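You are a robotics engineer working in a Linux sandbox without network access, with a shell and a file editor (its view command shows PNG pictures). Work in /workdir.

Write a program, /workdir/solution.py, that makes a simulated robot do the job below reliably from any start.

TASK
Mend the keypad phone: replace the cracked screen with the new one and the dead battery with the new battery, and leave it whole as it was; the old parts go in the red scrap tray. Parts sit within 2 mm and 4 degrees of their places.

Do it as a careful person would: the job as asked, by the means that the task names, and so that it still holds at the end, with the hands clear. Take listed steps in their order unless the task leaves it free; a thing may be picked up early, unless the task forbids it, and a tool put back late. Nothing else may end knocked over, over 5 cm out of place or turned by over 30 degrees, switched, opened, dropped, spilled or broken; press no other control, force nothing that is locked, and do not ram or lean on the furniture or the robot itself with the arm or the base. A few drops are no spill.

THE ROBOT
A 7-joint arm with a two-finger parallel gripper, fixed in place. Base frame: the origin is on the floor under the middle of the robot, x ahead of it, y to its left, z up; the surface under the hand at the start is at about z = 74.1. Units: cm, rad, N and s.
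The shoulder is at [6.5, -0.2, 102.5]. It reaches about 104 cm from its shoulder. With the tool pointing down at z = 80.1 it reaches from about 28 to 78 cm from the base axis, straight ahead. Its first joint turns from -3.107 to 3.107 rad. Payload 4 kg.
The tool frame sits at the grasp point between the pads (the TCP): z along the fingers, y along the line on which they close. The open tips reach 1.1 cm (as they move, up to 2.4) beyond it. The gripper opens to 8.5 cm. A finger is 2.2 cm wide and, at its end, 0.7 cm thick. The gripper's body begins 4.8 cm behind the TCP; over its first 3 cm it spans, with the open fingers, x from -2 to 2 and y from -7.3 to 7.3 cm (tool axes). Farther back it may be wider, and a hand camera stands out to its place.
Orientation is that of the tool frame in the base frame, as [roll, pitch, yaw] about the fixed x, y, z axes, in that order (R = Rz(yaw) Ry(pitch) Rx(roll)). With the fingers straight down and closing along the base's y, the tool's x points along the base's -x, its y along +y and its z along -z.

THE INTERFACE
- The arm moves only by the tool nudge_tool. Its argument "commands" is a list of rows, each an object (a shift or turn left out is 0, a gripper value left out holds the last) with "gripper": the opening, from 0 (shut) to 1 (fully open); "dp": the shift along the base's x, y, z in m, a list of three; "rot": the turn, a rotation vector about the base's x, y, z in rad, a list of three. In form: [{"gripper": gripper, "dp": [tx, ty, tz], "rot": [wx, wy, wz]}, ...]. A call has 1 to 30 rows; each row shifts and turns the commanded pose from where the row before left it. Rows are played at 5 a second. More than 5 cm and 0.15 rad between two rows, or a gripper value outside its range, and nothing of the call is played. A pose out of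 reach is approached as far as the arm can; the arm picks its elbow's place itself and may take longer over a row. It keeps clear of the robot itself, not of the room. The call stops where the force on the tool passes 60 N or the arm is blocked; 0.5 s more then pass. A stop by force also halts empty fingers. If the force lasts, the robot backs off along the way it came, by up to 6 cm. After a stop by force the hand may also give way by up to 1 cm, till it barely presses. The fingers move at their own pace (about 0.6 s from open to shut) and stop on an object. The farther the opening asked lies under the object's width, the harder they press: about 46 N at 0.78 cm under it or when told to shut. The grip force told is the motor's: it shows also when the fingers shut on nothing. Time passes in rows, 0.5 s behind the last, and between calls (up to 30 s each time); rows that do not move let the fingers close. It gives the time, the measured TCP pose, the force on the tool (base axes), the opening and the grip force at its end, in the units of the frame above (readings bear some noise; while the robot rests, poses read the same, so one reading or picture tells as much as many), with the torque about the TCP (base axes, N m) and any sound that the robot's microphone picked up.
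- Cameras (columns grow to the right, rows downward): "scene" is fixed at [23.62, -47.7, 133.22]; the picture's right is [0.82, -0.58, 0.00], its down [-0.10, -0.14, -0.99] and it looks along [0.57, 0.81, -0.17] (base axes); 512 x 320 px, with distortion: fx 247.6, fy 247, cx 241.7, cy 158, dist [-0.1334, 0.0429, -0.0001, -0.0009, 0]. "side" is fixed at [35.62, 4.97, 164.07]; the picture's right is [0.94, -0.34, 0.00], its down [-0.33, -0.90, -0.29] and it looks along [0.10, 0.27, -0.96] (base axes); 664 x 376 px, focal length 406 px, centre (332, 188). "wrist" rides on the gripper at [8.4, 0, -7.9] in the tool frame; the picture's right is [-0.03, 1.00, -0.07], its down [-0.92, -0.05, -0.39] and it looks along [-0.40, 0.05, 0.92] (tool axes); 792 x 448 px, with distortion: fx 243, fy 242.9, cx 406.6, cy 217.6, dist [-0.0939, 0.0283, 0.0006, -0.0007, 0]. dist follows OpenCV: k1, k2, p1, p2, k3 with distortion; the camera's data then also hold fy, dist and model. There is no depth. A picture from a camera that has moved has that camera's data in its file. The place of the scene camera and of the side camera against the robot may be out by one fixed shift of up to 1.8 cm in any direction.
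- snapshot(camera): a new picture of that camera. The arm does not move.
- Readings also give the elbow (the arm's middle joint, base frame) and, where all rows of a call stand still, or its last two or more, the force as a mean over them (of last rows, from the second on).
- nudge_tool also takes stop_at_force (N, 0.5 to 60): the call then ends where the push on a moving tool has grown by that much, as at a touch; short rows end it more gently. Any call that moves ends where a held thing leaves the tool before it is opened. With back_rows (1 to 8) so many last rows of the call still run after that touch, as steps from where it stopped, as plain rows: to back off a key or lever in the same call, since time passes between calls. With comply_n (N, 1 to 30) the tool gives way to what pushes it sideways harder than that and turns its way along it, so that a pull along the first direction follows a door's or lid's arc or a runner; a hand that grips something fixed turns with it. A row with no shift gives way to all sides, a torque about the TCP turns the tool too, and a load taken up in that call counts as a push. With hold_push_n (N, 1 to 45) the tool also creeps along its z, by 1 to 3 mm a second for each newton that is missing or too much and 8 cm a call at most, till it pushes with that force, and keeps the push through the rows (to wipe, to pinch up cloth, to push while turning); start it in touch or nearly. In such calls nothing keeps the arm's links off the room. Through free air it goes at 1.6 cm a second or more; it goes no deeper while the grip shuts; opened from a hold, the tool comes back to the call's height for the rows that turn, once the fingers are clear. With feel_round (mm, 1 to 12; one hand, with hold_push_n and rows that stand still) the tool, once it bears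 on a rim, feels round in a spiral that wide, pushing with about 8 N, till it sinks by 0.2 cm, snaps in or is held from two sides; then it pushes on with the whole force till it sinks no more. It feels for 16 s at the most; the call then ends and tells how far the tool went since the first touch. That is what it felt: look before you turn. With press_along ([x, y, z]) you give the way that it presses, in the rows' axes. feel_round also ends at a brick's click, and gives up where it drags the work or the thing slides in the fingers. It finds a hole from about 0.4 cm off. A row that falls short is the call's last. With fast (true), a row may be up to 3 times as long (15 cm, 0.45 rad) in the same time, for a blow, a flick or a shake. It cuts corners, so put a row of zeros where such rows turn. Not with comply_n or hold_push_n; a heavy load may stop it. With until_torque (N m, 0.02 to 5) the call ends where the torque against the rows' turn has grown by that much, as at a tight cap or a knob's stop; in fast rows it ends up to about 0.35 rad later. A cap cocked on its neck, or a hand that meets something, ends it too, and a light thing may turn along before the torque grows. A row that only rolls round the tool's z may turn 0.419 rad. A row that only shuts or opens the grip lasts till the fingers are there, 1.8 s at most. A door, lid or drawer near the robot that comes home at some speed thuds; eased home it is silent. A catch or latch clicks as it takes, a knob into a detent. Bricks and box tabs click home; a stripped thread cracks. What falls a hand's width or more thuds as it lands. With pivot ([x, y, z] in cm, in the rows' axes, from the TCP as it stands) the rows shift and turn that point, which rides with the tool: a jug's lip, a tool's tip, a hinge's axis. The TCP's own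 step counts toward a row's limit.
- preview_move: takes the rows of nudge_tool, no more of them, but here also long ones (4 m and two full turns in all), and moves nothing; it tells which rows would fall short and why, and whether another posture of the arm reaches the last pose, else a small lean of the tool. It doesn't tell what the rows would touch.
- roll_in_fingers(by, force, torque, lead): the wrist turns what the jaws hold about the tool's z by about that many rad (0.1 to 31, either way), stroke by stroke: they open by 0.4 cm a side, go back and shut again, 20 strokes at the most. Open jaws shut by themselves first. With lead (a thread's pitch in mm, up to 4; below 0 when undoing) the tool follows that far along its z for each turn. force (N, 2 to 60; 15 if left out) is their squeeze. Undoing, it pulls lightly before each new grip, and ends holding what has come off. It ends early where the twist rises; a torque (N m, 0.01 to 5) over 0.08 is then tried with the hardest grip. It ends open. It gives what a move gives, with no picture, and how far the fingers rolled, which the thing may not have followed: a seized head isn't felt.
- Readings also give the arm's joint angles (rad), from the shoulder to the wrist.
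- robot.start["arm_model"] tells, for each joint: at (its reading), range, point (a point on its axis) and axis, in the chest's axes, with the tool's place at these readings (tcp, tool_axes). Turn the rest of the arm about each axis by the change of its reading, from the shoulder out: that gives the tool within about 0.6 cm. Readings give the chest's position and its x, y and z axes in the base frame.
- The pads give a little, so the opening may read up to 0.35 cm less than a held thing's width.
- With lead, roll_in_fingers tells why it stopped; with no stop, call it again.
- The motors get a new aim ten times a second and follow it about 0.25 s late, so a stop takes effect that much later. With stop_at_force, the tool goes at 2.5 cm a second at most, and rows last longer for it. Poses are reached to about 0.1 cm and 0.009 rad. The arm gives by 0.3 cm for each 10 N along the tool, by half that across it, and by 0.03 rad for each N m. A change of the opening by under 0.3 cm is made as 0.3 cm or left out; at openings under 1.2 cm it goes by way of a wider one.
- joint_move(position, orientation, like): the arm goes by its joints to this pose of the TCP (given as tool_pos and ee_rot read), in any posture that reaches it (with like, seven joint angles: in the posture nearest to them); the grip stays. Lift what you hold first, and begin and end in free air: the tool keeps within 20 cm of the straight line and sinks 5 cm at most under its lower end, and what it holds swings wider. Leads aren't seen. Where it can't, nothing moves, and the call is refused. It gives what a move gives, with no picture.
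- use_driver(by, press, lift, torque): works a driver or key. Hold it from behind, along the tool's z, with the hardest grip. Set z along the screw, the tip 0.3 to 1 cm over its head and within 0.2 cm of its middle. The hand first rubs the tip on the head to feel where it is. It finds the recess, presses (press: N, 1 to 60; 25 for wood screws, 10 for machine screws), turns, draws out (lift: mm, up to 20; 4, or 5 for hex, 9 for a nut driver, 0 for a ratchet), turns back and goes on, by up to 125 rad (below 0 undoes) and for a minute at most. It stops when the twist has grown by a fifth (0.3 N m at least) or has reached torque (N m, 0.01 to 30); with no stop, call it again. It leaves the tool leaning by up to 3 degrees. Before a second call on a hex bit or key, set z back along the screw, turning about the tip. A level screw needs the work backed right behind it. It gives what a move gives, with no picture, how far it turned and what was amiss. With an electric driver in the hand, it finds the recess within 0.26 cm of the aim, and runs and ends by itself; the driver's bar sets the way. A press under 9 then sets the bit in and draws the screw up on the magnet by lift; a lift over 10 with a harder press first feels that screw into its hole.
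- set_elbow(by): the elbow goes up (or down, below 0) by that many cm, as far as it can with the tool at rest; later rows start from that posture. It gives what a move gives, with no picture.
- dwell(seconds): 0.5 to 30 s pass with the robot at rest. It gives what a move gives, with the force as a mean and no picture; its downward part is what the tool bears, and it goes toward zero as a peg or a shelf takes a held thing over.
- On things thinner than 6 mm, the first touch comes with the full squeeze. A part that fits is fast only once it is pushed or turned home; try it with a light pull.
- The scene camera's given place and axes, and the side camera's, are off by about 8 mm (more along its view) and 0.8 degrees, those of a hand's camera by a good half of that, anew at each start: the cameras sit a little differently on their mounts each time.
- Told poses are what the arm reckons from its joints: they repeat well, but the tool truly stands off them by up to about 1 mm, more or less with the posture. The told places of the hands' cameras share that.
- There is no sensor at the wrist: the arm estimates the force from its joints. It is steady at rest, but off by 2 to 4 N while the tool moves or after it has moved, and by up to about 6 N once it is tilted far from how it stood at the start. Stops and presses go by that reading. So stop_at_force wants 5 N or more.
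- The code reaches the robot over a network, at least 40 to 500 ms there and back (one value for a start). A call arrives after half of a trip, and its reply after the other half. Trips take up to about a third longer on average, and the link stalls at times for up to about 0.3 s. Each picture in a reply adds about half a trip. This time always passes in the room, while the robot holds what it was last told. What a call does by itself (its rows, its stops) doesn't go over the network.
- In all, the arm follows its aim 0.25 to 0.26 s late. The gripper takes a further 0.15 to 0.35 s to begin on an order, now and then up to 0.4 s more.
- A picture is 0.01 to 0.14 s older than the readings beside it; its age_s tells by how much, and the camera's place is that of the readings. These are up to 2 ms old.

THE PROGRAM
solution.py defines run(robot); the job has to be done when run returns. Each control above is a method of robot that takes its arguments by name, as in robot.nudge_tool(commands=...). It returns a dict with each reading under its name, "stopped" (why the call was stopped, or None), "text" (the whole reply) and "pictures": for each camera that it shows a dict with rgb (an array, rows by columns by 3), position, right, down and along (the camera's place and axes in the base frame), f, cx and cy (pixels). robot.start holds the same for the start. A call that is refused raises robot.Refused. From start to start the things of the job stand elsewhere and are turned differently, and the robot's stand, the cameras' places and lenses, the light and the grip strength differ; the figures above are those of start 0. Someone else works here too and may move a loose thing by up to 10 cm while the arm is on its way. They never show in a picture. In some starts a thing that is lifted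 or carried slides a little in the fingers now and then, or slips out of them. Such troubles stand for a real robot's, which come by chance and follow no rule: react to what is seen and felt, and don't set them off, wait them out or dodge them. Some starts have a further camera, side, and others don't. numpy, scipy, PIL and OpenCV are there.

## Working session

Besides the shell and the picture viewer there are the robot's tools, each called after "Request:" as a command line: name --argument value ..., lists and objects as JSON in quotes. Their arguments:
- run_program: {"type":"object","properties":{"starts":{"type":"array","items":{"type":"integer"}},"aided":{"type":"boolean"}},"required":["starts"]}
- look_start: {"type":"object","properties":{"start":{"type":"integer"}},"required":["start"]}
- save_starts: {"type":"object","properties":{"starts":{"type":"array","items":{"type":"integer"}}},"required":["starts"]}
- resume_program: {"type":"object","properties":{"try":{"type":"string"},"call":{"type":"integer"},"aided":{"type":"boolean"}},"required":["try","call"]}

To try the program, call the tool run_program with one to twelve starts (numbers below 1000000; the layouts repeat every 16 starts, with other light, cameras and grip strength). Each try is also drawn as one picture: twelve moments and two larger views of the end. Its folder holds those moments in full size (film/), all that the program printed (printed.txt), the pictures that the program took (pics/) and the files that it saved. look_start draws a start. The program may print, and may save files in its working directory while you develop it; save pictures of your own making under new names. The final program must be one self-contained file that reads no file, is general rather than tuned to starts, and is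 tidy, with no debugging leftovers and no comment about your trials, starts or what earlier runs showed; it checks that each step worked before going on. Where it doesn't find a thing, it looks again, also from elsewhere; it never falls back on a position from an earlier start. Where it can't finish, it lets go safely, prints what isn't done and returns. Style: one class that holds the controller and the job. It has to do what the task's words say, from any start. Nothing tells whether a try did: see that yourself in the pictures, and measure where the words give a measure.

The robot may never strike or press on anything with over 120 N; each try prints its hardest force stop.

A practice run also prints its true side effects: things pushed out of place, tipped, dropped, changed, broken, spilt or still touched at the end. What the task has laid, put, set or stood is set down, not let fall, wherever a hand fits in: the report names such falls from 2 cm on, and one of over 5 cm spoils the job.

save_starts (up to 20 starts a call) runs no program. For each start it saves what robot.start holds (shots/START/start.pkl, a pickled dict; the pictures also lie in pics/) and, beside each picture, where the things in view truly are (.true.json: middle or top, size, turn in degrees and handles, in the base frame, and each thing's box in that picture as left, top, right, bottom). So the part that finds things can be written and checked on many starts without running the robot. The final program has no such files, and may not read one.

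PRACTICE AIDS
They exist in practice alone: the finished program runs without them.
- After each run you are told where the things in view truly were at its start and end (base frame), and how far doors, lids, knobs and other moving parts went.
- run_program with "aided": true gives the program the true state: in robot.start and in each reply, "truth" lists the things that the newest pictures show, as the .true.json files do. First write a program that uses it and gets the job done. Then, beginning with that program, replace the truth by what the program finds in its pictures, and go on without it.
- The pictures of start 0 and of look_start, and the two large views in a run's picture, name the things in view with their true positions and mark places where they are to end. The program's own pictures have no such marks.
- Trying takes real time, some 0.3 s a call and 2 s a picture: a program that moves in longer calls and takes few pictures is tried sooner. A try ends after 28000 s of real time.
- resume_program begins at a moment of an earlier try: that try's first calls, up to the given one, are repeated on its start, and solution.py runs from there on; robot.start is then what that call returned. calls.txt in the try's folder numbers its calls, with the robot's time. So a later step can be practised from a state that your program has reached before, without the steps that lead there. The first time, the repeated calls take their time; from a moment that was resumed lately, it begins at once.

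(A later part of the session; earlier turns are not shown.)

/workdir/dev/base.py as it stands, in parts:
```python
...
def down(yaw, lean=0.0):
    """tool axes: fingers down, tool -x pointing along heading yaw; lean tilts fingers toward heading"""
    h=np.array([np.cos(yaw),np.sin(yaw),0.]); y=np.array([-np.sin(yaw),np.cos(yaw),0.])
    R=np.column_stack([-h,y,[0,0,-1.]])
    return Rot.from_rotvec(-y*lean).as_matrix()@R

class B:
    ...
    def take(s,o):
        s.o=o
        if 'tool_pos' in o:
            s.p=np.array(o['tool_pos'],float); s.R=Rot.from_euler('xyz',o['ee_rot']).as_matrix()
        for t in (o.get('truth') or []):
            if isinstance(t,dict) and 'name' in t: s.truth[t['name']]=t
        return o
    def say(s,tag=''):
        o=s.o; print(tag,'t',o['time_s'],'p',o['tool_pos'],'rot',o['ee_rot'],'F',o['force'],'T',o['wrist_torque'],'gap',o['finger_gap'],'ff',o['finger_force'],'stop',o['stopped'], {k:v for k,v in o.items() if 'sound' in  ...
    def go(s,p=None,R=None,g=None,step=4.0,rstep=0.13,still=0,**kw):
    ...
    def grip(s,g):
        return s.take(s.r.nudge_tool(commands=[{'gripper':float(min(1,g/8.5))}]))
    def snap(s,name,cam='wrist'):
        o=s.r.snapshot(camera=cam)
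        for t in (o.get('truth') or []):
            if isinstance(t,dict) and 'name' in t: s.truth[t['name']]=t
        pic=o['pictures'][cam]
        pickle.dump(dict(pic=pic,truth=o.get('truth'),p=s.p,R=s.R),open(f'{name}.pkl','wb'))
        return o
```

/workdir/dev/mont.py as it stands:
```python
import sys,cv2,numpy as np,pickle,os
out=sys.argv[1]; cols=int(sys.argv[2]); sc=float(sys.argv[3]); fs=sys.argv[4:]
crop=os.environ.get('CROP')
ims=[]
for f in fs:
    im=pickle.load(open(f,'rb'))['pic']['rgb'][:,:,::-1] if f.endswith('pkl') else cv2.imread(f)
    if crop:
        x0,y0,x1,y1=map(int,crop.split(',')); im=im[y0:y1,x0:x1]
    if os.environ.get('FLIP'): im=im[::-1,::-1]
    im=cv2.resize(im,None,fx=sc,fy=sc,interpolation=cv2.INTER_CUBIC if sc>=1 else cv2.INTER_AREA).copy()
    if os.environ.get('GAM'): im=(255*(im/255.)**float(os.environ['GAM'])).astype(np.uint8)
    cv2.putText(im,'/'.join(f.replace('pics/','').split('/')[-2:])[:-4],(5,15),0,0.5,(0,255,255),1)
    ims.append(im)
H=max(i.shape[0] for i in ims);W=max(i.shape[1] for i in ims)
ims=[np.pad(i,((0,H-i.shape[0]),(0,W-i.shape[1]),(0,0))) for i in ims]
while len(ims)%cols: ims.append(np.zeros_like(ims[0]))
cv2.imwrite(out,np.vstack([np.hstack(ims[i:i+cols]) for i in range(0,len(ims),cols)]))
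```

```bash
cd /workdir; cat > dev/liststarts.py <<'EOF'
import pickle,json,glob,os
ids=sorted([int(x) for x in os.listdir('shots')],key=lambda i:(i%16,i))
for i in ids:
    s=pickle.load(open(f'shots/{i}/start.pkl','rb'))
    seen={}
    for f in glob.glob(f'shots/{i}/pics/*.true.json'):
        for t in json.load(open(f))['things']:
            seen[t['name']]=t
    w=s['pictures']['wrist']
    print(i,s['tool_pos'],len(s['pictures']),w['f'],np.round(w['position']-s['tool_pos'],1),np.round(w['along'],2),' | '.join(f"{n[:9]} {seen[n]['centre']} {seen[n]['yaw']:.0f} {seen[n]['tilt']} L{seen[n]['size'][1]}" for n in ['front cover','new battery','new screen','parts rest'] if n in seen), seen['scrap tray']['top'])
EOF
python3 dev/liststarts.py
```

```text
Traceback (most recent call last):
  File "/workdir/dev/liststarts.py", line 10, in <module>
    print(i,s['tool_pos'],len(s['pictures']),w['f'],np.round(w['position']-s['tool_pos'],1),np.round(w['along'],2),' | '.join(f"{n[:9]} {seen[n]['centre']} {seen[n]['yaw']:.0f} {seen[n]['tilt']} L{seen[n]['size'][1]}" for n in ['front cover','new battery','new screen','parts rest'] if n in seen), seen['scrap tray']['top'])
                                                    ^^
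NameError: name 'np' is not defined
```

```bash
cd /workdir; sed -i '1s/$/\nimport numpy as np/' dev/liststarts.py; python3 dev/liststarts.py
```

```text
0 [20.78, 31.34, 110.09] 3 243.0 [-8.5  0.1  8. ] [ 0.4   0.05 -0.92] front cov [43.4, 37.0, 78.4] -44 0 L12.5 | new batte [53.8, 16.5, 75.3] -67 17 L5.3 | new scree [50.8, 23.7, 75.0] -68 17 L4.5 [26.5, 48.9, 74.5]
16 [45.14, 4.76, 107.37] 3 215.7 [-8.3  0.6  8.4] [ 0.42 -0.03 -0.91] front cov [43.4, 37.0, 78.4] -44 0 L12.5 | new batte [53.8, 16.5, 75.3] -67 17 L5.3 | new scree [50.8, 23.7, 75.0] -68 17 L4.5 [26.5, 48.9, 74.5]
32 [45.49, 6.84, 109.64] 3 231.3 [-7.9  0.2  7.7] [ 0.48 -0.03 -0.88] front cov [43.4, 37.0, 78.4] -44 0 L12.5 | new batte [53.8, 16.5, 75.3] -67 17 L5.3 | new scree [50.8, 23.7, 75.0] -68 17 L4.5 [26.5, 48.9, 74.5]
48 [7.4, 36.89, 110.25] 3 266.9 [-8.1  0.5  8. ] [ 0.37 -0.04 -0.93] front cov [43.4, 37.0, 78.4] -44 0 L12.5 | new batte [53.7, 16.5, 75.2] -67 17 L5.3 | new scree [50.9, 23.7, 75.0] -68 18 L4.5 [26.5, 48.9, 74.5]
1 [45.76, 29.35, 103.3] 3 207.3 [-7.8 -0.1  8. ] [ 0.36 -0.06 -0.93] front cov [53.6, 49.2, 78.4] -49 0 L12.7 | new batte [61.7, 34.1, 75.1] -26 11 L5.4 | new scree [55.0, 37.4, 75.0] -25 19 L4.6 [38.7, 58.0, 74.5]
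17 [28.75, 33.55, 111.21] 3 441.0 [-7.8 -0.1  7.7] [ 0.46  0.   -0.89] front cov [53.6, 49.2, 78.4] -49 0 L12.7 | new batte [61.7, 34.1, 75.1] -26 11 L5.4 | new scree [55.0, 37.4, 75.0] -25 19 L4.6 [38.7, 58.0, 74.5]
2 [20.14, 31.76, 110.91] 3 251.5 [-8.3  0.   8.1] [ 0.45  0.03 -0.89] front cov [44.3, 53.4, 78.1] -44 0 L13.7 | new batte [65.1, 41.0, 74.1] -55 0 L5.8 | new scree [61.0, 47.1, 74.8] -56 15 L4.9 [16.1, 66.2, 74.1]
18 [43.78, 22.3, 108.12] 3 229.4 [-8.1  0.3  8.1] [ 0.49  0.04 -0.87] front cov [44.3, 53.4, 78.1] -44 0 L13.7 | new batte [65.1, 41.0, 74.1] -55 0 L5.8 | new scree [61.0, 47.1, 74.8] -56 15 L4.9 [16.1, 66.2, 74.1]
3 [45.9, -3.18, 105.52] 3 230.6 [-8.  -0.1  8. ] [ 0.36 -0.04 -0.93] front cov [52.2, 42.7, 77.3] -54 0 L12.0 | new batte [74.6, 19.9, 74.5] -57 20 L5.1 | new scree [70.3, 26.6, 73.3] -58 0 L4.3 [27.9, 60.9, 73.5]
19 [45.93, 2.06, 105.24] 3 229.9 [-7.6  0.2  7.8] [ 0.36  0.05 -0.93] front cov [52.2, 42.7, 77.3] -54 0 L12.0 | new batte [74.6, 19.9, 74.5] -57 20 L5.1 | new scree [70.3, 26.6, 73.3] -58 0 L4.3 [27.9, 60.9, 73.5]
4 [38.08, 25.42, 111.0] 3 214.3 [-8.6 -0.5  8.2] [ 0.45 -0.06 -0.89] front cov [48.0, 29.8, 79.2] -56 0 L11.9 | new batte [62.1, 7.0, 75.4] -56 0 L5.0 | new scree [57.9, 13.2, 76.1] -58 19 L4.3 | parts res [41.2, 48.5, 77.0] -82 90 L3.9 [25.6, 45.4, 75.4]
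20 [42.71, 28.19, 105.91] 3 239.5 [-8.2 -0.1  7.8] [ 0.48  0.   -0.87] front cov [48.0, 29.8, 79.2] -56 0 L11.9 | new batte [62.1, 7.0, 75.4] -56 0 L5.0 | new scree [57.9, 13.2, 76.1] -58 19 L4.3 | parts res [41.2, 48.5, 77.0] -82 90 L3.9 [25.6, 45.4, 75.4]
5 [45.99, 1.51, 104.7] 3 234.5 [-8.2 -0.2  8.2] [ 0.43  0.03 -0.9 ] front cov [44.8, 41.7, 78.4] -45 0 L13.8 | new batte [62.3, 20.6, 75.3] -35 14 L5.8 | new scree [55.8, 25.0, 74.3] -34 0 L4.9 [27.9, 54.6, 74.5]
21 [5.73, 42.06, 107.76] 3 197.3 [-8.  -0.2  8. ] [ 0.5  -0.06 -0.86] front cov [44.8, 41.7, 78.4] -45 0 L13.8 | new batte [62.3, 20.6, 75.3] -35 14 L5.8 | new scree [55.8, 25.0, 74.3] -34 0 L4.9 [27.8, 54.6, 74.5]
6 [47.51, -1.87, 102.16] 3 204.6 [-8.1  0.5  7.8] [ 0.5   0.04 -0.87] front cov [47.9, 43.1, 79.2] -48 0 L12.5 | new batte [57.6, 13.3, 75.3] -86 0 L5.3 | new scree [56.9, 21.3, 76.1] -86 0 L4.5 [32.5, 51.7, 75.3]
22 [32.84, 33.0, 109.14] 3 196.1 [-8.1  0.6  8. ] [ 0.43 -0.05 -0.9 ] front cov [47.9, 43.1, 79.2] -48 0 L12.5 | new batte [57.6, 13.3, 75.3] -86 0 L5.3 | new scree [56.9, 21.3, 76.1] -86 0 L4.5 [32.5, 51.7, 75.3]
7 [25.23, 38.51, 107.02] 3 239.4 [-8.4  0.5  8. ] [ 0.44  0.02 -0.9 ] front cov [53.4, 41.2, 77.5] -47 0 L12.4 | new batte [64.5, 14.8, 73.6] -60 0 L5.2 | new scree [60.7, 21.5, 73.4] -60 0 L4.4 [33.5, 60.7, 73.6]
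23 [45.73, 5.02, 103.43] 3 254.6 [-8.  -0.   7.8] [ 0.38  0.04 -0.93] front cov [53.4, 41.2, 77.5] -48 0 L12.4 | new batte [64.5, 14.7, 73.6] -60 0 L5.2 | new scree [60.7, 21.5, 73.4] -60 0 L4.4 [33.5, 60.7, 73.6]
8 [45.41, 7.16, 109.83] 3 212.4 [-7.8 -0.2  8.4] [ 0.37  0.   -0.93] front cov [38.9, 39.8, 78.3] -45 0 L13.4 | new batte [47.0, 22.5, 74.4] -22 0 L5.7 | new scree [39.6, 25.4, 75.2] -22 0 L4.8 [13.6, 55.8, 74.4]
24 [12.14, 48.08, 101.54] 3 238.9 [-8.6  0.7  8.2] [ 0.43 -0.   -0.9 ] front cov [38.9, 39.8, 78.3] -45 0 L13.4 | new batte [47.0, 22.5, 74.4] -22 0 L5.7 | new scree [39.6, 25.4, 75.2] -22 0 L4.8 | parts res [33.7, 56.7, 74.4] -64 0 L4.0 [13.6, 55.8, 74.4]
9 [11.64, 44.44, 103.65] 3 261.3 [-8.6 -0.3  8.2] [ 0.4   0.03 -0.91] front cov [47.0, 38.3, 78.1] -43 0 L12.3 | new batte [58.1, 20.9, 74.9] -34 12 L5.2 | new scree [50.1, 27.2, 75.0] -16 0 L4.4 | parts res [34.6, 60.6, 74.4] -36 0 L4.0 [30.4, 42.4, 74.3]
25 [45.77, -5.2, 108.87] 3 228.0 [-8.3  0.2  7.7] [ 0.38 -0.05 -0.92] front cov [47.0, 38.3, 78.1] -43 0 L12.3 | new batte [58.1, 21.0, 74.9] -33 12 L5.2 | new scree [50.1, 27.2, 75.0] -16 0 L4.4 [30.4, 42.4, 74.3]
10 [17.52, 42.47, 104.52] 3 244.6 [-8.4 -0.   8.3] [ 0.42  0.04 -0.91] front cov [66.8, 29.2, 78.5] -58 0 L13.8 | new batte [72.8, 9.9, 75.6] -71 0 L5.8 | new scree [70.1, 17.5, 74.4] -71 0 L5.0 [51.9, 42.7, 74.5]
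26 [45.52, 6.38, 107.21] 3 242.6 [-8.1  0.2  8.3] [ 0.41 -0.02 -0.91] front cov [66.8, 29.2, 78.5] -58 0 L13.8 | new batte [72.8, 9.9, 75.6] -71 0 L5.8 | new scree [70.1, 17.5, 74.4] -71 0 L5.0 [51.9, 42.7, 74.5]
11 [33.15, 31.85, 108.77] 3 261.0 [-8.6  0.1  8.4] [ 0.37  0.05 -0.93] front cov [39.4, 48.8, 78.4] -32 0 L12.3 | new batte [59.7, 48.1, 75.4] -55 19 L5.2 | new scree [55.0, 54.4, 75.4] -54 0 L4.4 [19.0, 49.5, 74.5]
27 [42.05, 8.39, 111.94] 3 276.6 [-7.8  0.7  8. ] [ 0.37  0.02 -0.93] front cov [39.4, 48.8, 78.4] -32 0 L12.3 | new batte [59.7, 48.1, 75.4] -55 19 L5.2 | new scree [55.0, 54.4, 75.4] -54 0 L4.4 [19.0, 49.5, 74.5]
500011 [40.31, 22.1, 110.24] 3 221.6 [-7.6  0.2  7.7] [ 0.45  0.04 -0.89] front cov [39.4, 48.8, 78.4] -32 0 L12.3 | new batte [59.7, 48.1, 75.4] -55 19 L5.2 | new scree [55.0, 54.4, 75.4] -54 0 L4.4 [19.0, 49.5, 74.5]
12 [23.48, 39.49, 101.14] 3 221.7 [-7.7 -0.3  8.1] [ 0.37 -0.04 -0.93] front cov [43.3, 51.9, 77.5] -31 0 L13.1 | new batte [63.9, 46.6, 74.7] -52 0 L5.5 | new scree [59.0, 52.9, 74.5] -52 0 L4.7 | parts res [29.5, 67.9, 73.8] -30 0 L3.6 [17.6, 59.6, 73.6]
28 [-2.69, 37.53, 106.83] 3 242.5 [-8.1 -0.5  8.4] [ 0.4  -0.01 -0.91] front cov [43.3, 51.9, 77.5] -31 0 L13.1 | new batte [63.9, 46.6, 74.7] -52 0 L5.5 | new scree [59.0, 52.9, 74.5] -52 0 L4.7 [17.6, 59.6, 73.6]
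1004 [27.1, 35.34, 110.87] 3 241.0 [-7.6 -0.2  7.8] [ 0.38  0.04 -0.92] front cov [43.3, 51.9, 77.5] -31 0 L13.1 | new batte [63.9, 46.6, 74.7] -52 0 L5.5 | new scree [59.0, 52.9, 74.5] -52 0 L4.7 [17.6, 59.6, 73.6]
13 [45.78, 4.0, 104.49] 3 238.5 [-8.   0.2  8. ] [ 0.38  0.02 -0.93] front cov [43.7, 41.4, 77.4] -51 0 L13.8 | new batte [58.1, 10.5, 74.0] -63 11 L5.8 | new scree [54.0, 17.6, 73.3] -61 0 L5.0 [26.9, 54.9, 73.4]
29 [41.85, 19.06, 105.84] 3 203.7 [-8.2 -0.1  8.2] [ 0.38  0.07 -0.92] front cov [43.7, 41.4, 77.4] -51 0 L13.8 | new batte [58.2, 10.4, 74.0] -63 9 L5.8 | new scree [54.0, 17.6, 73.3] -61 0 L5.0 [26.9, 54.9, 73.4]
14 [44.79, 10.12, 105.46] 3 206.2 [-8.1  0.6  8. ] [ 0.49 -0.05 -0.87] front cov [41.1, 43.4, 77.8] -46 0 L12.3 | new batte [63.5, 23.9, 74.0] -7 0 L5.2 | new scree [55.7, 24.6, 74.4] -6 15 L4.4 [20.0, 63.7, 74.0]
30 [36.5, 29.98, 111.36] 3 257.4 [-7.9 -0.   8.2] [ 0.5  -0.01 -0.86] front cov [41.1, 43.4, 77.8] -46 0 L12.3 | new batte [63.5, 24.0, 74.0] -7 0 L5.2 | new scree [55.7, 24.6, 74.4] -6 15 L4.4 [20.0, 63.7, 74.0]
15 [54.03, 5.76, 100.72] 3 235.4 [-8.1  0.4  8.3] [ 0.46 -0.04 -0.89] front cov [52.2, 31.0, 77.3] -53 0 L12.9 | new batte [78.0, 15.3, 74.1] -25 14 L5.4 | new scree [71.5, 18.5, 73.3] -26 0 L4.6 [38.7, 40.4, 73.4]
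31 [45.68, 5.23, 110.38] 3 226.4 [-8.5  0.1  8.2] [ 0.46  0.   -0.89] front cov [52.2, 31.0, 77.3] -53 0 L12.9 | new batte [78.0, 15.3, 74.1] -25 14 L5.4 | new scree [71.5, 18.5, 73.3] -26 0 L4.6 [38.7, 40.4, 73.4]
```

```bash
cd /workdir; python3 -c "
import pickle,os
for i in sorted(map(int,os.listdir('shots'))):
    s=pickle.load(open(f'shots/{i}/start.pkl','rb')); w=s['pictures']['wrist']
    print(i,w['rgb'].shape,{k:v for k,v in w.items() if k not in('rgb','position','right','down','along','age_s')}, s['chest position'], s['joint angles'])
"; python3 dev/mont.py tmp/a.png 3 0.8 shots/{17,21,28,48,24,22}/pics/000_wrist.png shots/{17,21,28}/pics/000_scene.png
```

```text
0 (448, 792, 3) {'f': 243.0, 'cx': 406.6, 'cy': 217.6, 'fy': 242.9, 'dist': array([-0.0939,  0.0283,  0.0006, -0.0007,  0.    ]), 'model': 'radial'} [-0.0, -0.02, 102.47] [1.119, 0.08, -0.009, 1.597, 0.0, 1.463, 2.016]
1 (448, 792, 3) {'f': 207.3, 'cx': 391.0, 'cy': 237.1, 'fy': 207.4, 'dist': array([-0.0838,  0.0107, -0.0007, -0.0022,  0.    ]), 'model': 'radial'} [-0.0, 0.01, 102.49] [0.504, 0.468, -0.209, 1.302, 0.096, 1.381, 2.431]
2 (448, 792, 3) {'f': 251.5, 'cx': 385.1, 'cy': 224.2, 'fy': 251.2, 'dist': array([-0.0519,  0.0289,  0.0017,  0.0013,  0.    ]), 'model': 'radial'} [-0.0, 0.01, 102.47] [1.143, 0.082, -0.005, 1.571, 0.0, 1.491, 1.993]
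3 (448, 792, 3) {'f': 230.6, 'cx': 378.7, 'cy': 236.6, 'fy': 231.1, 'dist': array([-0.11  ,  0.021 , -0.0017, -0.0002,  0.    ]), 'model': 'radial'} [-0.01, 0.01, 102.48] [2.135, -0.763, 1.414, 1.6, 0.757, 1.656, 2.442]
4 (448, 792, 3) {'f': 214.3, 'cx': 410.6, 'cy': 219.4, 'fy': 214.3, 'dist': array([-0.0626,  0.0166,  0.0003, -0.0009,  0.    ]), 'model': 'radial'} [-0.01, -0.01, 102.46] [0.613, 0.23, -0.072, 1.389, 0.016, 1.522, 2.459]
5 (448, 792, 3) {'f': 234.5, 'cx': 382.5, 'cy': 220.2, 'fy': 234.6, 'dist': array([-0.0815,  0.0073,  0.0001, -0.0019,  0.    ]), 'model': 'radial'} [0.0, 0.0, 102.5] [-0.806, 0.794, -1.691, 1.566, 0.791, 1.658, 2.295]
6 (448, 792, 3) {'f': 204.6, 'cx': 403.3, 'cy': 237.4, 'fy': 204.1, 'dist': array([-0.0667,  0.012 , -0.0008, -0.0013,  0.    ]), 'model': 'radial'} [-0.01, -0.0, 102.49] [0.857, 0.661, 1.562, 1.637, -0.661, 1.511, -2.395]
7 (448, 792, 3) {'f': 239.4, 'cx': 409.7, 'cy': 234.0, 'fy': 239.2, 'dist': array([-0.1083,  0.0282,  0.0008, -0.0002,  0.    ]), 'model': 'radial'} [-0.0, -0.01, 102.48] [1.065, 0.29, -0.054, 1.436, 0.014, 1.414, 2.019]
8 (448, 792, 3) {'f': 212.4, 'cx': 394.7, 'cy': 218.2, 'fy': 213.0, 'dist': array([-0.072 ,  0.0175, -0.0011, -0.0007,  0.    ]), 'model': 'radial'} [0.01, -0.0, 102.48] [-0.578, 0.396, -1.131, 1.428, 0.356, 1.539, 2.609]
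9 (448, 792, 3) {'f': 261.3, 'cx': 397.6, 'cy': 230.8, 'fy': 261.9, 'dist': array([-0.1109,  0.0416, -0.0016,  0.0013,  0.    ]), 'model': 'radial'} [-0.0, -0.02, 102.48] [1.436, 0.346, -0.007, 1.464, 0.002, 1.332, 1.7]
10 (448, 792, 3) {'f': 244.6, 'cx': 381.3, 'cy': 217.8, 'fy': 245.6, 'dist': array([-0.1029,  0.0294, -0.0021,  0.0007,  0.    ]), 'model': 'radial'} [0.0, -0.01, 102.49] [1.299, 0.323, -0.005, 1.47, 0.002, 1.349, 1.838]
11 (448, 792, 3) {'f': 261.0, 'cx': 393.9, 'cy': 223.5, 'fy': 262.2, 'dist': array([-0.0854,  0.0391,  0.002 , -0.0006,  0.    ]), 'model': 'radial'} [-0.01, -0.01, 102.46] [0.805, 0.258, -0.077, 1.424, 0.019, 1.461, 2.258]
12 (448, 792, 3) {'f': 221.7, 'cx': 397.4, 'cy': 228.8, 'fy': 221.6, 'dist': array([-0.0619,  0.0199, -0.0002, -0.0004,  0.    ]), 'model': 'radial'} [0.01, 0.0, 102.48] [1.134, 0.328, -0.023, 1.574, 0.007, 1.239, 1.984]
13 (448, 792, 3) {'f': 238.5, 'cx': 401.4, 'cy': 230.8, 'fy': 238.8, 'dist': array([-0.1167,  0.0302, -0.    , -0.0016,  0.    ]), 'model': 'radial'} [0.01, 0.01, 102.49] [-0.66, 0.424, -1.11, 1.573, 0.386, 1.384, 2.655]
14 (448, 792, 3) {'f': 206.2, 'cx': 394.4, 'cy': 229.9, 'fy': 206.0, 'dist': array([-0.0624,  0.0151,  0.0012,  0.0007,  0.    ]), 'model': 'radial'} [-0.01, -0.01, 102.48] [-0.51, 0.429, -1.131, 1.545, 0.393, 1.419, 2.494]
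15 (448, 792, 3) {'f': 235.4, 'cx': 386.0, 'cy': 224.3, 'fy': 235.3, 'dist': array([-0.1273,  0.024 , -0.0004,  0.0005,  0.    ]), 'model': 'radial'} [-0.01, -0.02, 102.49] [-0.414, 0.618, -0.944, 1.382, 0.497, 1.388, 2.613]
16 (448, 792, 3) {'f': 215.7, 'cx': 387.0, 'cy': 220.7, 'fy': 216.0, 'dist': array([-0.0889,  0.0193,  0.0009, -0.0017,  0.    ]), 'model': 'radial'} [0.01, -0.0, 102.5] [-0.672, 0.401, -1.154, 1.515, 0.367, 1.464, 2.648]
17 (448, 792, 3) {'f': 441.0, 'cx': 376.4, 'cy': 231.5, 'fy': 440.5, 'dist': array([-0.123 ,  0.0015,  0.0011, -0.0017,  0.    ]), 'model': 'radial'} [0.01, 0.01, 102.47] [0.99, 0.218, 0.026, 1.398, -0.005, 1.525, 2.178]
18 (448, 792, 3) {'f': 229.4, 'cx': 389.7, 'cy': 216.2, 'fy': 229.2, 'dist': array([-0.0966,  0.0241,  0.0001,  0.0014,  0.    ]), 'model': 'radial'} [-0.01, 0.0, 102.49] [0.222, 0.342, -0.452, 1.365, 0.147, 1.468, 2.477]
19 (448, 792, 3) {'f': 229.9, 'cx': 388.7, 'cy': 228.4, 'fy': 230.2, 'dist': array([-0.0668,  0.0222,  0.0004,  0.0004,  0.    ]), 'model': 'radial'} [-0.0, 0.01, 102.48] [-0.792, 0.775, -1.679, 1.553, 0.777, 1.66, 2.297]
20 (448, 792, 3) {'f': 239.5, 'cx': 380.1, 'cy': 230.8, 'fy': 239.9, 'dist': array([-0.0991,  0.0269,  0.001 , -0.0004,  0.    ]), 'model': 'radial'} [0.0, -0.01, 102.48] [0.552, 0.377, -0.154, 1.351, 0.058, 1.417, 2.44]
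21 (448, 792, 3) {'f': 197.3, 'cx': 402.3, 'cy': 213.2, 'fy': 197.4, 'dist': array([-0.061 ,  0.011 , -0.0007, -0.0024,  0.    ]), 'model': 'radial'} [-0.01, 0.01, 102.47] [1.559, 0.264, -0.019, 1.449, 0.005, 1.429, 1.562]
22 (448, 792, 3) {'f': 196.1, 'cx': 408.0, 'cy': 228.3, 'fy': 195.7, 'dist': array([-0.0557,  0.0062, -0.    ,  0.0008,  0.    ]), 'model': 'radial'} [0.0, -0.01, 102.48] [0.894, 0.271, 0.012, 1.393, -0.003, 1.478, 2.258]
23 (448, 792, 3) {'f': 254.6, 'cx': 372.2, 'cy': 216.0, 'fy': 254.6, 'dist': array([-0.0981,  0.031 ,  0.0002, -0.0022,  0.    ]), 'model': 'radial'} [0.01, -0.01, 102.48] [-0.637, 0.44, -1.119, 1.599, 0.403, 1.358, 2.611]
24 (448, 792, 3) {'f': 238.9, 'cx': 410.5, 'cy': 230.5, 'fy': 238.0, 'dist': array([-0.1056,  0.0277, -0.0011,  0.0011,  0.    ]), 'model': 'radial'} [-0.0, 0.01, 102.49] [1.452, 0.443, 0.017, 1.386, -0.007, 1.312, 1.705]
25 (448, 792, 3) {'f': 228.0, 'cx': 393.7, 'cy': 224.3, 'fy': 227.9, 'dist': array([-0.0885,  0.0247,  0.001 ,  0.0009,  0.    ]), 'model': 'radial'} [0.0, 0.0, 102.47] [2.101, -0.757, 1.361, 1.51, 0.756, 1.756, 2.499]
26 (448, 792, 3) {'f': 242.6, 'cx': 408.1, 'cy': 214.9, 'fy': 242.9, 'dist': array([-0.0684,  0.0036,  0.0004, -0.0006,  0.    ]), 'model': 'radial'} [-0.01, 0.0, 102.47] [-0.602, 0.408, -1.121, 1.501, 0.367, 1.463, 2.615]
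27 (448, 792, 3) {'f': 276.6, 'cx': 382.1, 'cy': 219.8, 'fy': 277.1, 'dist': array([-0.1286,  0.0478,  0.0005, -0.0003,  0.    ]), 'model': 'radial'} [-0.02, 0.01, 102.47] [-0.7, 0.389, -1.361, 1.45, 0.379, 1.602, 2.51]
28 (448, 792, 3) {'f': 242.5, 'cx': 388.9, 'cy': 235.9, 'fy': 242.5, 'dist': array([-0.1166,  0.0285, -0.    , -0.0002,  0.    ]), 'model': 'radial'} [-0.0, 0.01, 102.47] [1.491, 0.206, -0.38, 1.573, 0.077, 1.377, 1.265]
29 (448, 792, 3) {'f': 203.7, 'cx': 399.0, 'cy': 224.9, 'fy': 203.7, 'dist': array([-0.0572,  0.0085,  0.0013, -0.002 ,  0.    ]), 'model': 'radial'} [0.0, 0.0, 102.48] [0.03, 0.293, -0.613, 1.529, 0.171, 1.374, 2.485]
30 (448, 792, 3) {'f': 257.4, 'cx': 387.1, 'cy': 222.9, 'fy': 258.4, 'dist': array([-0.0991,  0.0367, -0.0019, -0.0007,  0.    ]), 'model': 'radial'} [-0.02, 0.01, 102.46] [0.826, 0.271, 0.073, 1.323, -0.019, 1.55, 2.388]
31 (448, 792, 3) {'f': 226.4, 'cx': 387.1, 'cy': 219.9, 'fy': 225.4, 'dist': array([-0.1037,  0.0145,  0.    , -0.0009,  0.    ]), 'model': 'radial'} [-0.0, 0.01, 102.48] [-0.712, 0.604, -1.532, 1.41, 0.607, 1.682, 2.405]
32 (448, 792, 3) {'f': 231.3, 'cx': 384.2, 'cy': 222.4, 'fy': 231.0, 'dist': array([-0.1019,  0.0238, -0.0013, -0.001 ,  0.    ]), 'model': 'radial'} [0.01, -0.0, 102.48] [-0.581, 0.391, -1.115, 1.433, 0.349, 1.532, 2.625]
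48 (448, 792, 3) {'f': 266.9, 'cx': 409.6, 'cy': 219.3, 'fy': 267.3, 'dist': array([-0.1056,  0.0134, -0.0008,  0.0019,  0.    ]), 'model': 'radial'} [0.01, 0.0, 102.49] [1.501, 0.134, -0.033, 1.531, 0.005, 1.477, 1.607]
1004 (448, 792, 3) {'f': 241.0, 'cx': 396.6, 'cy': 228.1, 'fy': 240.7, 'dist': array([-0.1092,  0.0309, -0.0003,  0.0003,  0.    ]), 'model': 'radial'} [0.03, -0.0, 102.49] [1.052, 0.232, 0.031, 1.389, -0.007, 1.518, 2.121]
500011 (448, 792, 3) {'f': 221.6, 'cx': 393.2, 'cy': 214.6, 'fy': 221.6, 'dist': array([-0.0762,  0.0207, -0.001 ,  0.0007,  0.    ]), 'model': 'radial'} [0.0, 0.01, 102.48] [0.15, 0.274, -0.572, 1.403, 0.147, 1.506, 2.428]
```

View /workdir/tmp/a.png

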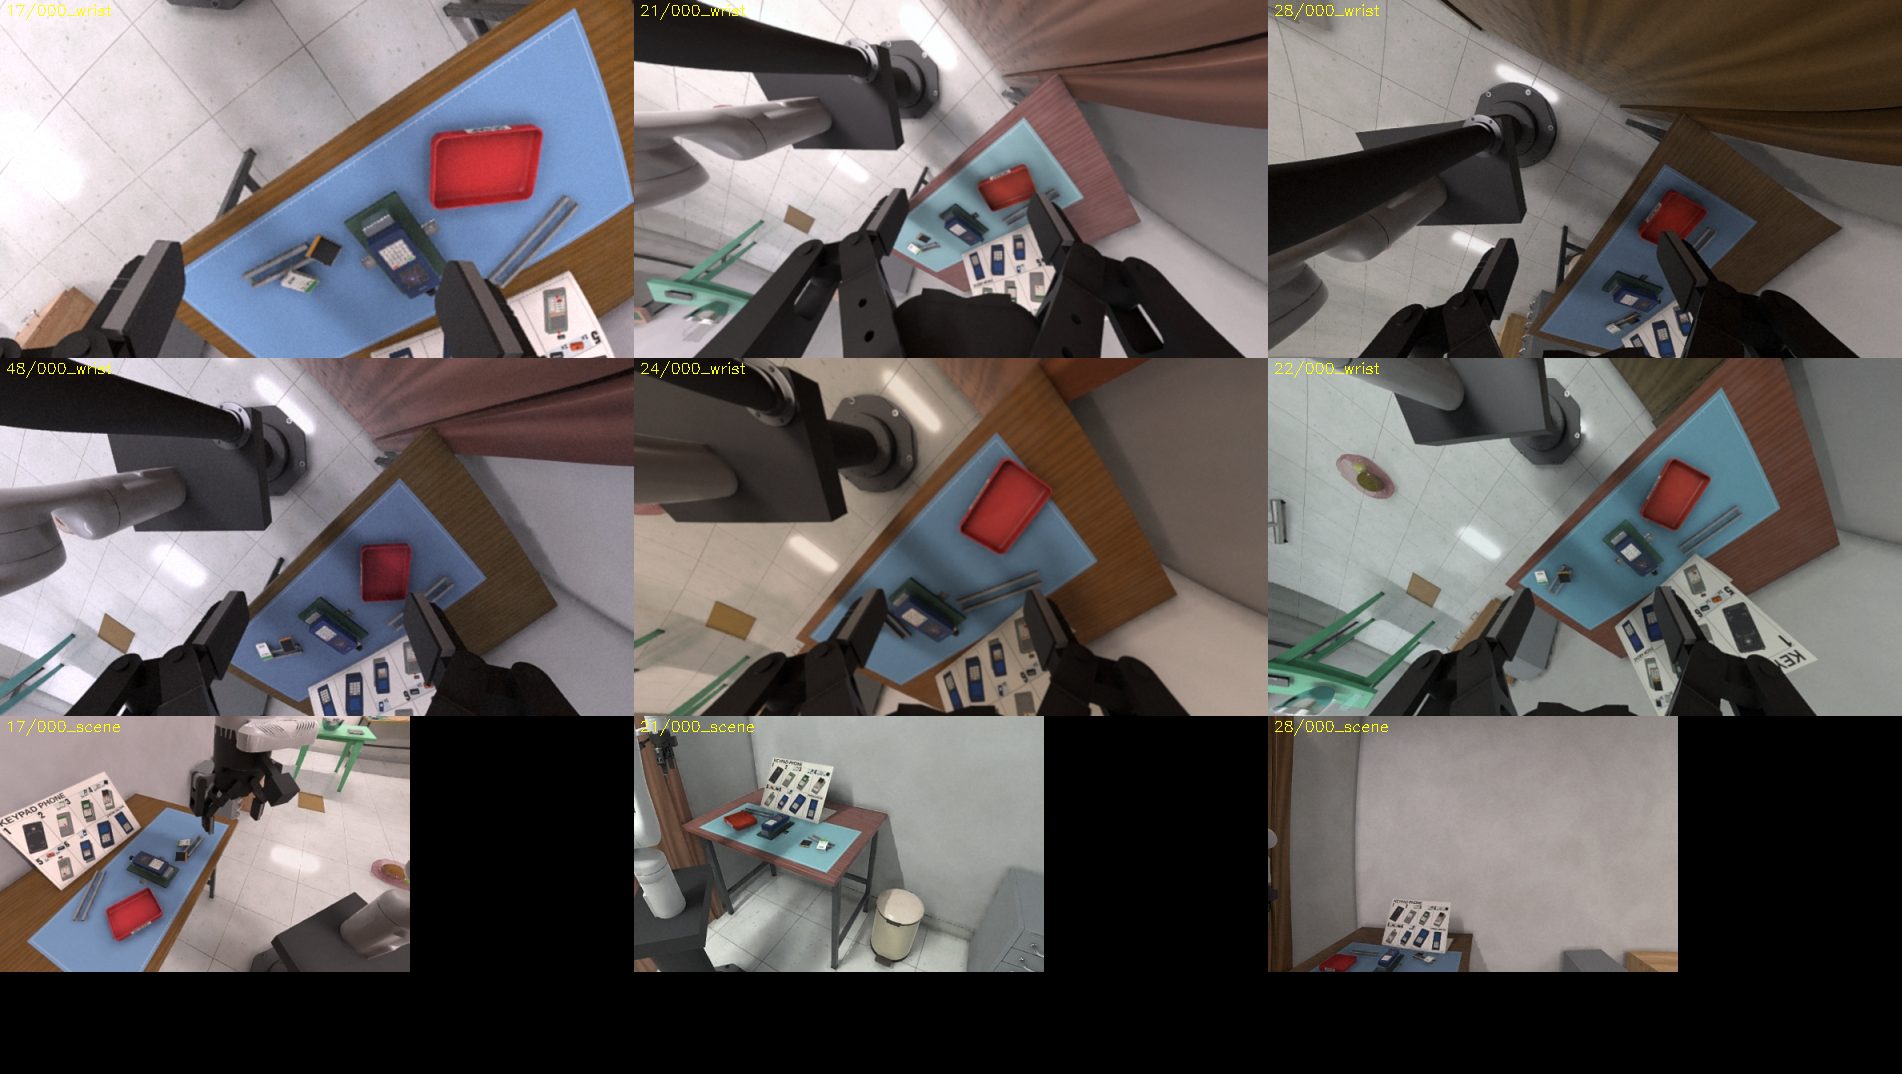

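```bash
cd /workdir; cat dev/base.py > solution.py; cat >> solution.py <<'EOF'
def run(robot):
    b=B(robot)
    c=b.truth['front cover']; C=np.array(c['centre']); yaw=np.radians(c['yaw']+90)
    h=np.array([np.cos(yaw),np.sin(yaw),0]); l=np.array([-h[1],h[0],0]); Z=np.array([0,0,1.])
    R=down(yaw+np.pi)
    P=C+Z*25-h*8
    o=b.take(robot.joint_move(position=list(P),orientation=list(Rot.from_matrix(R).as_euler('xyz')),like=[0.7,0.4,0,1.4,0,1.3,0])); print(o['text'])
    b.snap('a0')
    Q=C-l*10-h*8; Q[2]=79
    b.go(Q+Z*10,R,g=4); b.go(Q,R)
    for g in [0,2,3.5,4.5,5.5,6.5,7.5,8.5]:
        b.go([Q[0],Q[1],77.2],R,g=g,still=4); b.say('above')
        o=b.go([Q[0],Q[1],74.6],R,step=0.1,stop_at_force=7); b.say('touch %.1f'%g)
        if g==0: print(o['text'])
        o=b.take(robot.dwell(seconds=0.5)); b.say('  dwell')
    b.go(Q+Z*10,R); b.go(C+Z*8,R,g=7); b.snap('a1')
    b.go([C[0],C[1],77.5+0.4+2.05],R,step=2,still=2); b.say('down'); b.snap('a2')
    o=b.grip(5.0); print(o['text']); b.snap('a3')
    for i in range(10):
        o=b.take(robot.nudge_tool(commands=[{'dp':[0,0,0.002]}])); b.say('pull')
        if 'sound' in o['text'] or 'heard' in o['text']: print(o['text'])
    b.go(b.p+Z*4,R); b.say(); b.snap('a4')
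    for t in b.truth.values(): print(t)
EOF
```

```text
(no output)
```

Request:
run_program --starts '[0]' --aided true

```text
start 0: the program ran to its end; ended at 84 s after 47 calls; force stops 0; side effects: mend cover is still touched; picture: runs/004_start0/film.png
truly, at the start (base frame, cm): new battery middle [53.8, 16.5, 75.3], turned -67.0 degrees; new screen middle [50.8, 23.7, 75.0], turned -68.0 degrees; keypad middle [41.6, 35.1, 78.9], turned -44.0 degrees; front cover middle [43.4, 37.0, 78.4], turned -44.0 degrees; cracked screen middle [44.9, 38.6, 78.7], turned -44.0 degrees; scrap tray top [26.5, 48.9, 74.5], turned 3.0 degrees; red scrap tray middle [26.5, 48.9, 75.3], turned 3.0 degrees
truly, at the end (base frame, cm): new battery middle [53.8, 16.5, 75.3], turned -67.0 degrees; new screen middle [50.8, 23.7, 75.0], turned -68.0 degrees; main board middle [43.4, 37.0, 78.5], turned -44.0 degrees; keypad middle [41.6, 35.1, 78.9], turned -44.0 degrees; earpiece middle [47.0, 40.8, 78.7], turned -44.0 degrees; front cover middle [43.5, 37.0, 84.3], turned -44.0 degrees; cracked screen middle [44.9, 38.6, 78.7], turned -44.0 degrees; scrap tray top [26.5, 48.9, 74.5], turned 3.0 degrees; spares rest middle [54.9, 21.2, 74.6], turned -69.0 degrees; red scrap tray middle [26.5, 48.9, 75.3], turned 3.0 degrees; parts rest middle [36.6, 59.0, 74.6], turned -40.0 degrees; leaflet middle [66.0, 50.9, 87.7], turned -49.0 degrees
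[0.0, 0.0, 1.0]]
heard: pop
pull t 77.4 p [43.47, 37.05, 80.94] rot [3.142, -0.002, 0.805] F [-1.3, -3.5, 1.0] T [0.43, -0.1, 0.01] gap 5.49 ff 22.2 stop None {}
pull t 78.3 p [43.44, 37.04, 81.14] rot [3.142, -0.002, 0.805] F [0.4, -2.3, 1.1] T [0.21, 0.1, -0.09] gap 5.49 ff 22.3 stop None {}
pull t 79.3 p [43.43, 37.0, 81.34] rot [3.142, 0.0, 0.805] F [-0.5, -2.2, -1.0] T [0.14, -0.01, -0.1] gap 5.49 ff 22.7 stop None {}
pull t 80.2 p [43.42, 36.99, 81.56] rot [3.142, -0.002, 0.805] F [0.5, -1.4, -1.2] T [0.09, 0.16, -0.01] gap 5.49 ff 22.0 stop None {}
pull t 81.2 p [43.43, 37.02, 81.76] rot [3.142, -0.002, 0.805] F [-0.3, 0.7, -0.4] T [-0.16, 0.03, -0.06] gap 5.49 ff 21.5 stop None {}
pull t 82.2 p [43.45, 37.02, 81.95] rot [3.142, -0.002, 0.805] F [-0.8, -1.2, 0.9] T [0.13, -0.05, -0.04] gap 5.49 ff 22.3 stop None {}
 t 83.1 p [43.5, 37.03, 85.94] rot [3.142, -0.002, 0.805] F [-0.2, -1.4, -0.7] T [0.1, 0.06, 0.09] gap 5.49 ff 21.7 stop None {}
{'name': 'new battery', 'centre': [53.8, 16.5, 75.3], 'size': [3.5, 5.3, 0.8], 'yaw': -67.0, 'tilt': 17, 'foot_top_z': [74.1, 76.4]}
{'name': 'new screen', 'centre': [50.8, 23.7, 75.0], 'size': [3.9, 4.5, 0.4], 'yaw': -68.0, 'tilt': 18, 'foot_top_z': [74.1, 75.9]}
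{'name': 'keypad', 'centre': [41.6, 35.1, 78.9], 'size': [4.1, 4.6, 0.9], 'yaw': -44.0, 'tilt': 0, 'foot_top_z': [78.5, 79.3]}
{'name': 'front cover', 'centre': [43.5, 37.1, 84.3], 'size': [5.5, 12.5, 1.7], 'yaw': -44.0, 'tilt': 0, 'foot_top_z': [83.4, 85.2]}
{'name': 'cracked screen', 'centre': [44.9, 38.6, 78.7], 'size': [3.9, 4.5, 0.4], 'yaw': -44.0, 'tilt': 0, 'foot_top_z': [78.5, 78.9]}
{'name': 'scrap tray', 'top': [26.5, 48.9, 74.5], 'size': [13.9, 10.3], 'yaw': 3.0}
{'name': 'red scrap tray', 'centre': [26.5, 48.9, 75.3], 'size': [14.5, 10.9, 2.4], 'yaw': 3.0, 'tilt': 0, 'foot_top_z': [74.1, 76.5]}
{'name': 'spares rest', 'centre': [54.9, 21.2, 74.6], 'size': [13.3, 3.5, 1.0], 'yaw': -69.0, 'tilt': 0, 'foot_top_z': [74.1, 75.1]}
{'name': 'leaflet', 'centre': [66.0, 50.9, 87.7], 'size': [43.0, 19.7, 27.2], 'yaw': -49.0, 'tilt': 0, 'foot_top_z': [74.1, 101.3]}
{'name': 'parts rest', 'centre': [36.6, 59.0, 74.6], 'size': [19.6, 3.9, 1.1], 'yaw': -40.0, 'tilt': 0, 'foot_top_z': [74.1, 75.2]}
{'name': 'main board', 'centre': [43.4, 37.0, 78.5], 'size': [4.7, 11.8, 0.4], 'yaw': -44.0, 'tilt': 0, 'foot_top_z': [78.3, 78.7]}
{'name': 'earpiece', 'centre': [47.0, 40.8, 78.7], 'size': [1.8, 0.9, 0.5], 'yaw': -44.0, 'tilt': 0, 'foot_top_z': [78.5, 78.9]}
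```

```bash
cd /workdir; R=runs/004_start0; grep -v "^{'name\|^chest" $R/printed.txt;  GAM=0.7 python3 dev/mont.py tmp/b.png 2 1.25 $R/a0.pkl $R/a1.pkl $R/a3.pkl $R/a4.pkl
```

```text
time_s: 6.6
tool_pos: [37.87, 31.22, 103.39]
ee_rot: [3.14, 0.004, 0.799]
force: [-1.4, -2.5, 0.0]
wrist_torque: [0.25, -0.14, 0.01]
finger_gap: 8.53
finger_force: 0.0
joint angles: [0.737, 0.347, -0.052, 1.473, 0.019, 1.326, 0.009]
elbow: [16.88, 9.21, 142.09]
above t 11.9 p [45.05, 24.3, 77.24] rot [-3.141, 0.0, 0.801] F [-1.3, -0.7, 3.0] T [-0.03, -0.18, -0.07] gap 0.0 ff 37.2 stop None {'mean force': [-1.04, -0.6, 2.58]}
touch 0.0 t 15.2 p [45.06, 24.33, 76.5] rot [-3.141, 0.0, 0.801] F [-0.6, -1.0, 3.2] T [0.05, 0.01, -0.07] gap 0.0 ff 36.9 stop stopped in row 13: the force on the tool changed by as much as was asked; the commanded pose now lies on the row's line, as far along as the tool got {}
time_s: 15.2
tool_pos: [45.06, 24.33, 76.5]
ee_rot: [-3.141, 0.0, 0.801]
force: [-0.6, -1.0, 3.2]
wrist_torque: [0.05, 0.01, -0.07]
finger_gap: 0.0
finger_force: 36.9
joint angles: [0.538, 0.742, -0.024, 1.805, 0.031, 0.593, 0.218]
elbow: [30.69, 14.09, 133.49]
joints allow a turn about the tool's z of: [4.189, -3.84]
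stopped in row 13: the force on the tool changed by as much as was asked; the commanded pose now lies on the row's line, as far along as the tool got
  dwell t 16.4 p [45.07, 24.33, 76.5] rot [-3.141, 0.0, 0.801] F [-0.6, -1.0, 2.7] T [0.05, 0.01, -0.08] gap 0.0 ff 36.8 stop None {'mean force': [-0.58, -0.96, 2.83]}
above t 18.2 p [45.0, 24.27, 77.14] rot [-3.141, 0.0, 0.801] F [-1.1, -0.8, -1.9] T [0.05, -0.18, 0.02] gap 2.01 ff 0.1 stop None {'mean force': [-1.03, -0.88, -1.63]}
touch 2.0 t 21.0 p [44.97, 24.22, 76.53] rot [-3.141, 0.0, 0.801] F [-0.6, -1.8, 1.9] T [0.25, 0.04, 0.06] gap 2.01 ff 0.0 stop stopped in row 10: the force on the tool changed by as much as was asked; the commanded pose now lies on the row's line, as far along as the tool got {}
  dwell t 22.2 p [44.98, 24.23, 76.53] rot [-3.141, 0.0, 0.801] F [-0.5, -1.6, 1.5] T [0.23, 0.03, 0.06] gap 2.01 ff 0.0 stop None {'mean force': [-0.46, -1.64, 1.53]}
above t 24.1 p [45.08, 24.32, 77.21] rot [-3.141, 0.0, 0.801] F [1.0, -0.7, 1.3] T [0.09, 0.15, -0.01] gap 3.47 ff 0.1 stop None {'mean force': [0.85, -0.74, 1.39]}
touch 3.5 t 27.3 p [45.08, 24.37, 76.42] rot [-3.141, 0.0, 0.801] F [-0.2, -2.4, 1.2] T [0.18, -0.19, -0.07] gap 3.47 ff 0.2 stop stopped in row 12: the force on the tool changed by as much as was asked; the commanded pose now lies on the row's line, as far along as the tool got {}
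  dwell t 28.5 p [45.08, 24.37, 76.42] rot [-3.141, 0.0, 0.801] F [-0.4, -2.4, 0.9] T [0.17, -0.19, -0.05] gap 3.47 ff 0.1 stop None {'mean force': [-0.34, -2.43, 0.9]}
above t 30.3 p [45.0, 24.29, 77.17] rot [-3.141, 0.0, 0.801] F [0.2, -0.2, -0.9] T [-0.11, 0.03, -0.01] gap 4.5 ff 0.0 stop None {'mean force': [0.24, -0.27, -0.74]}
touch 4.5 t 33.3 p [45.04, 24.28, 76.27] rot [-3.141, 0.0, 0.801] F [0.0, -2.8, 3.7] T [0.32, 0.07, 0.01] gap 4.5 ff 0.1 stop stopped in row 11: the force on the tool changed by as much as was asked; the commanded pose now lies on the row's line, as far along as the tool got {}
  dwell t 34.5 p [45.04, 24.29, 76.27] rot [-3.141, 0.0, 0.801] F [-0.1, -2.6, 3.4] T [0.31, 0.07, 0.01] gap 4.5 ff 0.1 stop None {'mean force': [-0.05, -2.67, 3.36]}
above t 36.3 p [44.99, 24.24, 77.21] rot [3.141, 0.0, 0.81] F [-1.0, -1.9, 0.6] T [0.34, -0.14, 0.03] gap 5.49 ff 0.1 stop None {'mean force': [-0.99, -1.87, 0.8]}
touch 5.5 t 40.4 p [45.01, 24.26, 76.11] rot [-3.141, 0.0, 0.801] F [0.2, -4.6, 1.0] T [0.51, 0.12, 0.03] gap 5.49 ff 0.2 stop stopped in row 16: the force on the tool changed by as much as was asked; the commanded pose now lies on the row's line, as far along as the tool got {}
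  dwell t 41.6 p [45.03, 24.27, 76.11] rot [-3.141, 0.0, 0.801] F [0.1, -4.4, 0.6] T [0.49, 0.12, 0.02] gap 5.49 ff 0.5 stop None {'mean force': [0.13, -4.48, 0.66]}
above t 43.4 p [45.06, 24.33, 77.19] rot [-3.141, 0.0, 0.801] F [1.9, -1.7, -1.1] T [0.31, 0.37, -0.02] gap 6.48 ff 0.1 stop None {'mean force': [1.86, -1.77, -0.87]}
touch 6.5 t 47.5 p [44.97, 24.27, 75.89] rot [-3.141, 0.0, 0.801] F [-0.2, -2.4, 2.7] T [0.12, 0.01, 0.09] gap 6.51 ff 0.0 stop stopped in row 17: the force on the tool changed by as much as was asked; the commanded pose now lies on the row's line, as far along as the tool got {}
  dwell t 48.7 p [44.99, 24.27, 75.89] rot [-3.141, 0.0, 0.801] F [0.0, -2.4, 2.3] T [0.13, -0.01, 0.08] gap 6.48 ff 0.0 stop None {'mean force': [-0.01, -2.39, 2.33]}
above t 50.5 p [45.08, 24.32, 77.2] rot [3.136, 0.0, 0.81] F [-1.0, -0.9, 0.0] T [-0.02, -0.26, -0.02] gap 7.47 ff 0.1 stop None {'mean force': [-0.75, -1.05, 0.04]}
touch 7.5 t 55.2 p [45.08, 24.35, 75.57] rot [3.142, 0.0, 0.801] F [0.5, -3.8, 2.3] T [0.44, 0.12, 0.02] gap 7.53 ff 0.4 stop stopped in row 20: the force on the tool changed by as much as was asked; the commanded pose now lies on the row's line, as far along as the tool got {}
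  dwell t 56.5 p [45.08, 24.34, 75.57] rot [3.142, 0.0, 0.801] F [0.6, -3.8, 2.1] T [0.43, 0.11, 0.02] gap 7.53 ff 0.1 stop None {'mean force': [0.59, -3.79, 2.11]}
above t 58.2 p [45.03, 24.35, 77.18] rot [3.142, 0.0, 0.801] F [0.7, -0.2, 0.0] T [0.04, 0.05, -0.06] gap 8.53 ff 0.1 stop None {'mean force': [0.58, -0.44, 0.19]}
touch 8.5 t 63.2 p [45.03, 24.32, 75.58] rot [3.134, -0.004, 0.801] F [-1.1, -1.4, 1.1] T [0.13, -0.02, 0.02] gap 8.53 ff 0.0 stop stopped in row 21: the force on the tool changed by as much as was asked; the commanded pose now lies on the row's line, as far along as the tool got {}
  dwell t 64.5 p [45.04, 24.31, 75.58] rot [3.134, -0.004, 0.801] F [-0.9, -1.3, 0.9] T [0.13, -0.02, 0.02] gap 8.53 ff 0.3 stop None {'mean force': [-0.98, -1.29, 0.97]}
down t 70.3 p [43.43, 36.98, 79.97] rot [3.14, 0.005, 0.806] F [0.2, -1.1, 1.3] T [0.06, 0.02, 0.02] gap 7.01 ff 0.1 stop None {'mean force': [0.1, -1.2, 0.96]}
time_s: 72.2
tool_pos: [43.39, 37.03, 80.01]
ee_rot: [-3.14, 0.003, 0.806]
force: [-2.3, 0.4, 3.1]
mean force: [-0.71, -0.44, 1.65]
wrist_torque: [-0.09, 0.0, 0.06]
finger_gap: 5.49
finger_force: 22.1
joint angles: [0.745, 0.785, -0.056, 1.532, 0.052, 0.829, -0.012]
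elbow: [28.19, 19.79, 132.3]
joints allow a turn about the tool's z of: [3.84, -3.84]
pull t 73.5 p [43.39, 37.03, 80.01] rot [-3.14, 0.003, 0.806] F [-1.6, 1.3, -0.5] T [-0.06, -0.03, 0.06] gap 5.49 ff 22.5 stop None {}
pull t 74.5 p [43.39, 37.03, 80.01] rot [-3.14, 0.003, 0.806] F [-0.9, 2.2, -3.9] T [-0.02, -0.07, 0.06] gap 5.49 ff 22.3 stop None {}
pull t 75.4 p [43.4, 37.04, 80.01] rot [-3.142, 0.003, 0.806] F [0.1, 3.2, -7.6] T [-0.04, -0.09, 0.06] gap 5.49 ff 22.3 stop None {}
pull t 76.4 p [43.44, 36.96, 80.75] rot [3.142, -0.002, 0.805] F [1.3, 0.2, 1.5] T [-0.06, 0.19, 0.02] gap 5.49 ff 22.1 stop None {}
time_s: 76.4
tool_pos: [43.44, 36.96, 80.75]
ee_rot: [3.142, -0.002, 0.805]
force: [1.3, 0.2, 1.5]
wrist_torque: [-0.06, 0.19, 0.02]
finger_gap: 5.49
finger_force: 22.1
joint angles: [0.744, 0.77, -0.054, 1.536, 0.052, 0.836, -0.014]
elbow: [27.9, 19.39, 132.71]
joints allow a turn about the tool's z of: [3.84, -3.84]
heard: pop
pull t 77.4 p [43.47, 37.05, 80.94] rot [3.142, -0.002, 0.805] F [-1.3, -3.5, 1.0] T [0.43, -0.1, 0.01] gap 5.49 ff 22.2 stop None {}
pull t 78.3 p [43.44, 37.04, 81.14] rot [3.142, -0.002, 0.805] F [0.4, -2.3, 1.1] T [0.21, 0.1, -0.09] gap 5.49 ff 22.3 stop None {}
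pull t 79.3 p [43.43, 37.0, 81.34] rot [3.142, 0.0, 0.805] F [-0.5, -2.2, -1.0] T [0.14, -0.01, -0.1] gap 5.49 ff 22.7 stop None {}
pull t 80.2 p [43.42, 36.99, 81.56] rot [3.142, -0.002, 0.805] F [0.5, -1.4, -1.2] T [0.09, 0.16, -0.01] gap 5.49 ff 22.0 stop None {}
pull t 81.2 p [43.43, 37.02, 81.76] rot [3.142, -0.002, 0.805] F [-0.3, 0.7, -0.4] T [-0.16, 0.03, -0.06] gap 5.49 ff 21.5 stop None {}
pull t 82.2 p [43.45, 37.02, 81.95] rot [3.142, -0.002, 0.805] F [-0.8, -1.2, 0.9] T [0.13, -0.05, -0.04] gap 5.49 ff 22.3 stop None {}
 t 83.1 p [43.5, 37.03, 85.94] rot [3.142, -0.002, 0.805] F [-0.2, -1.4, -0.7] T [0.1, 0.06, 0.09] gap 5.49 ff 21.7 stop None {}
```

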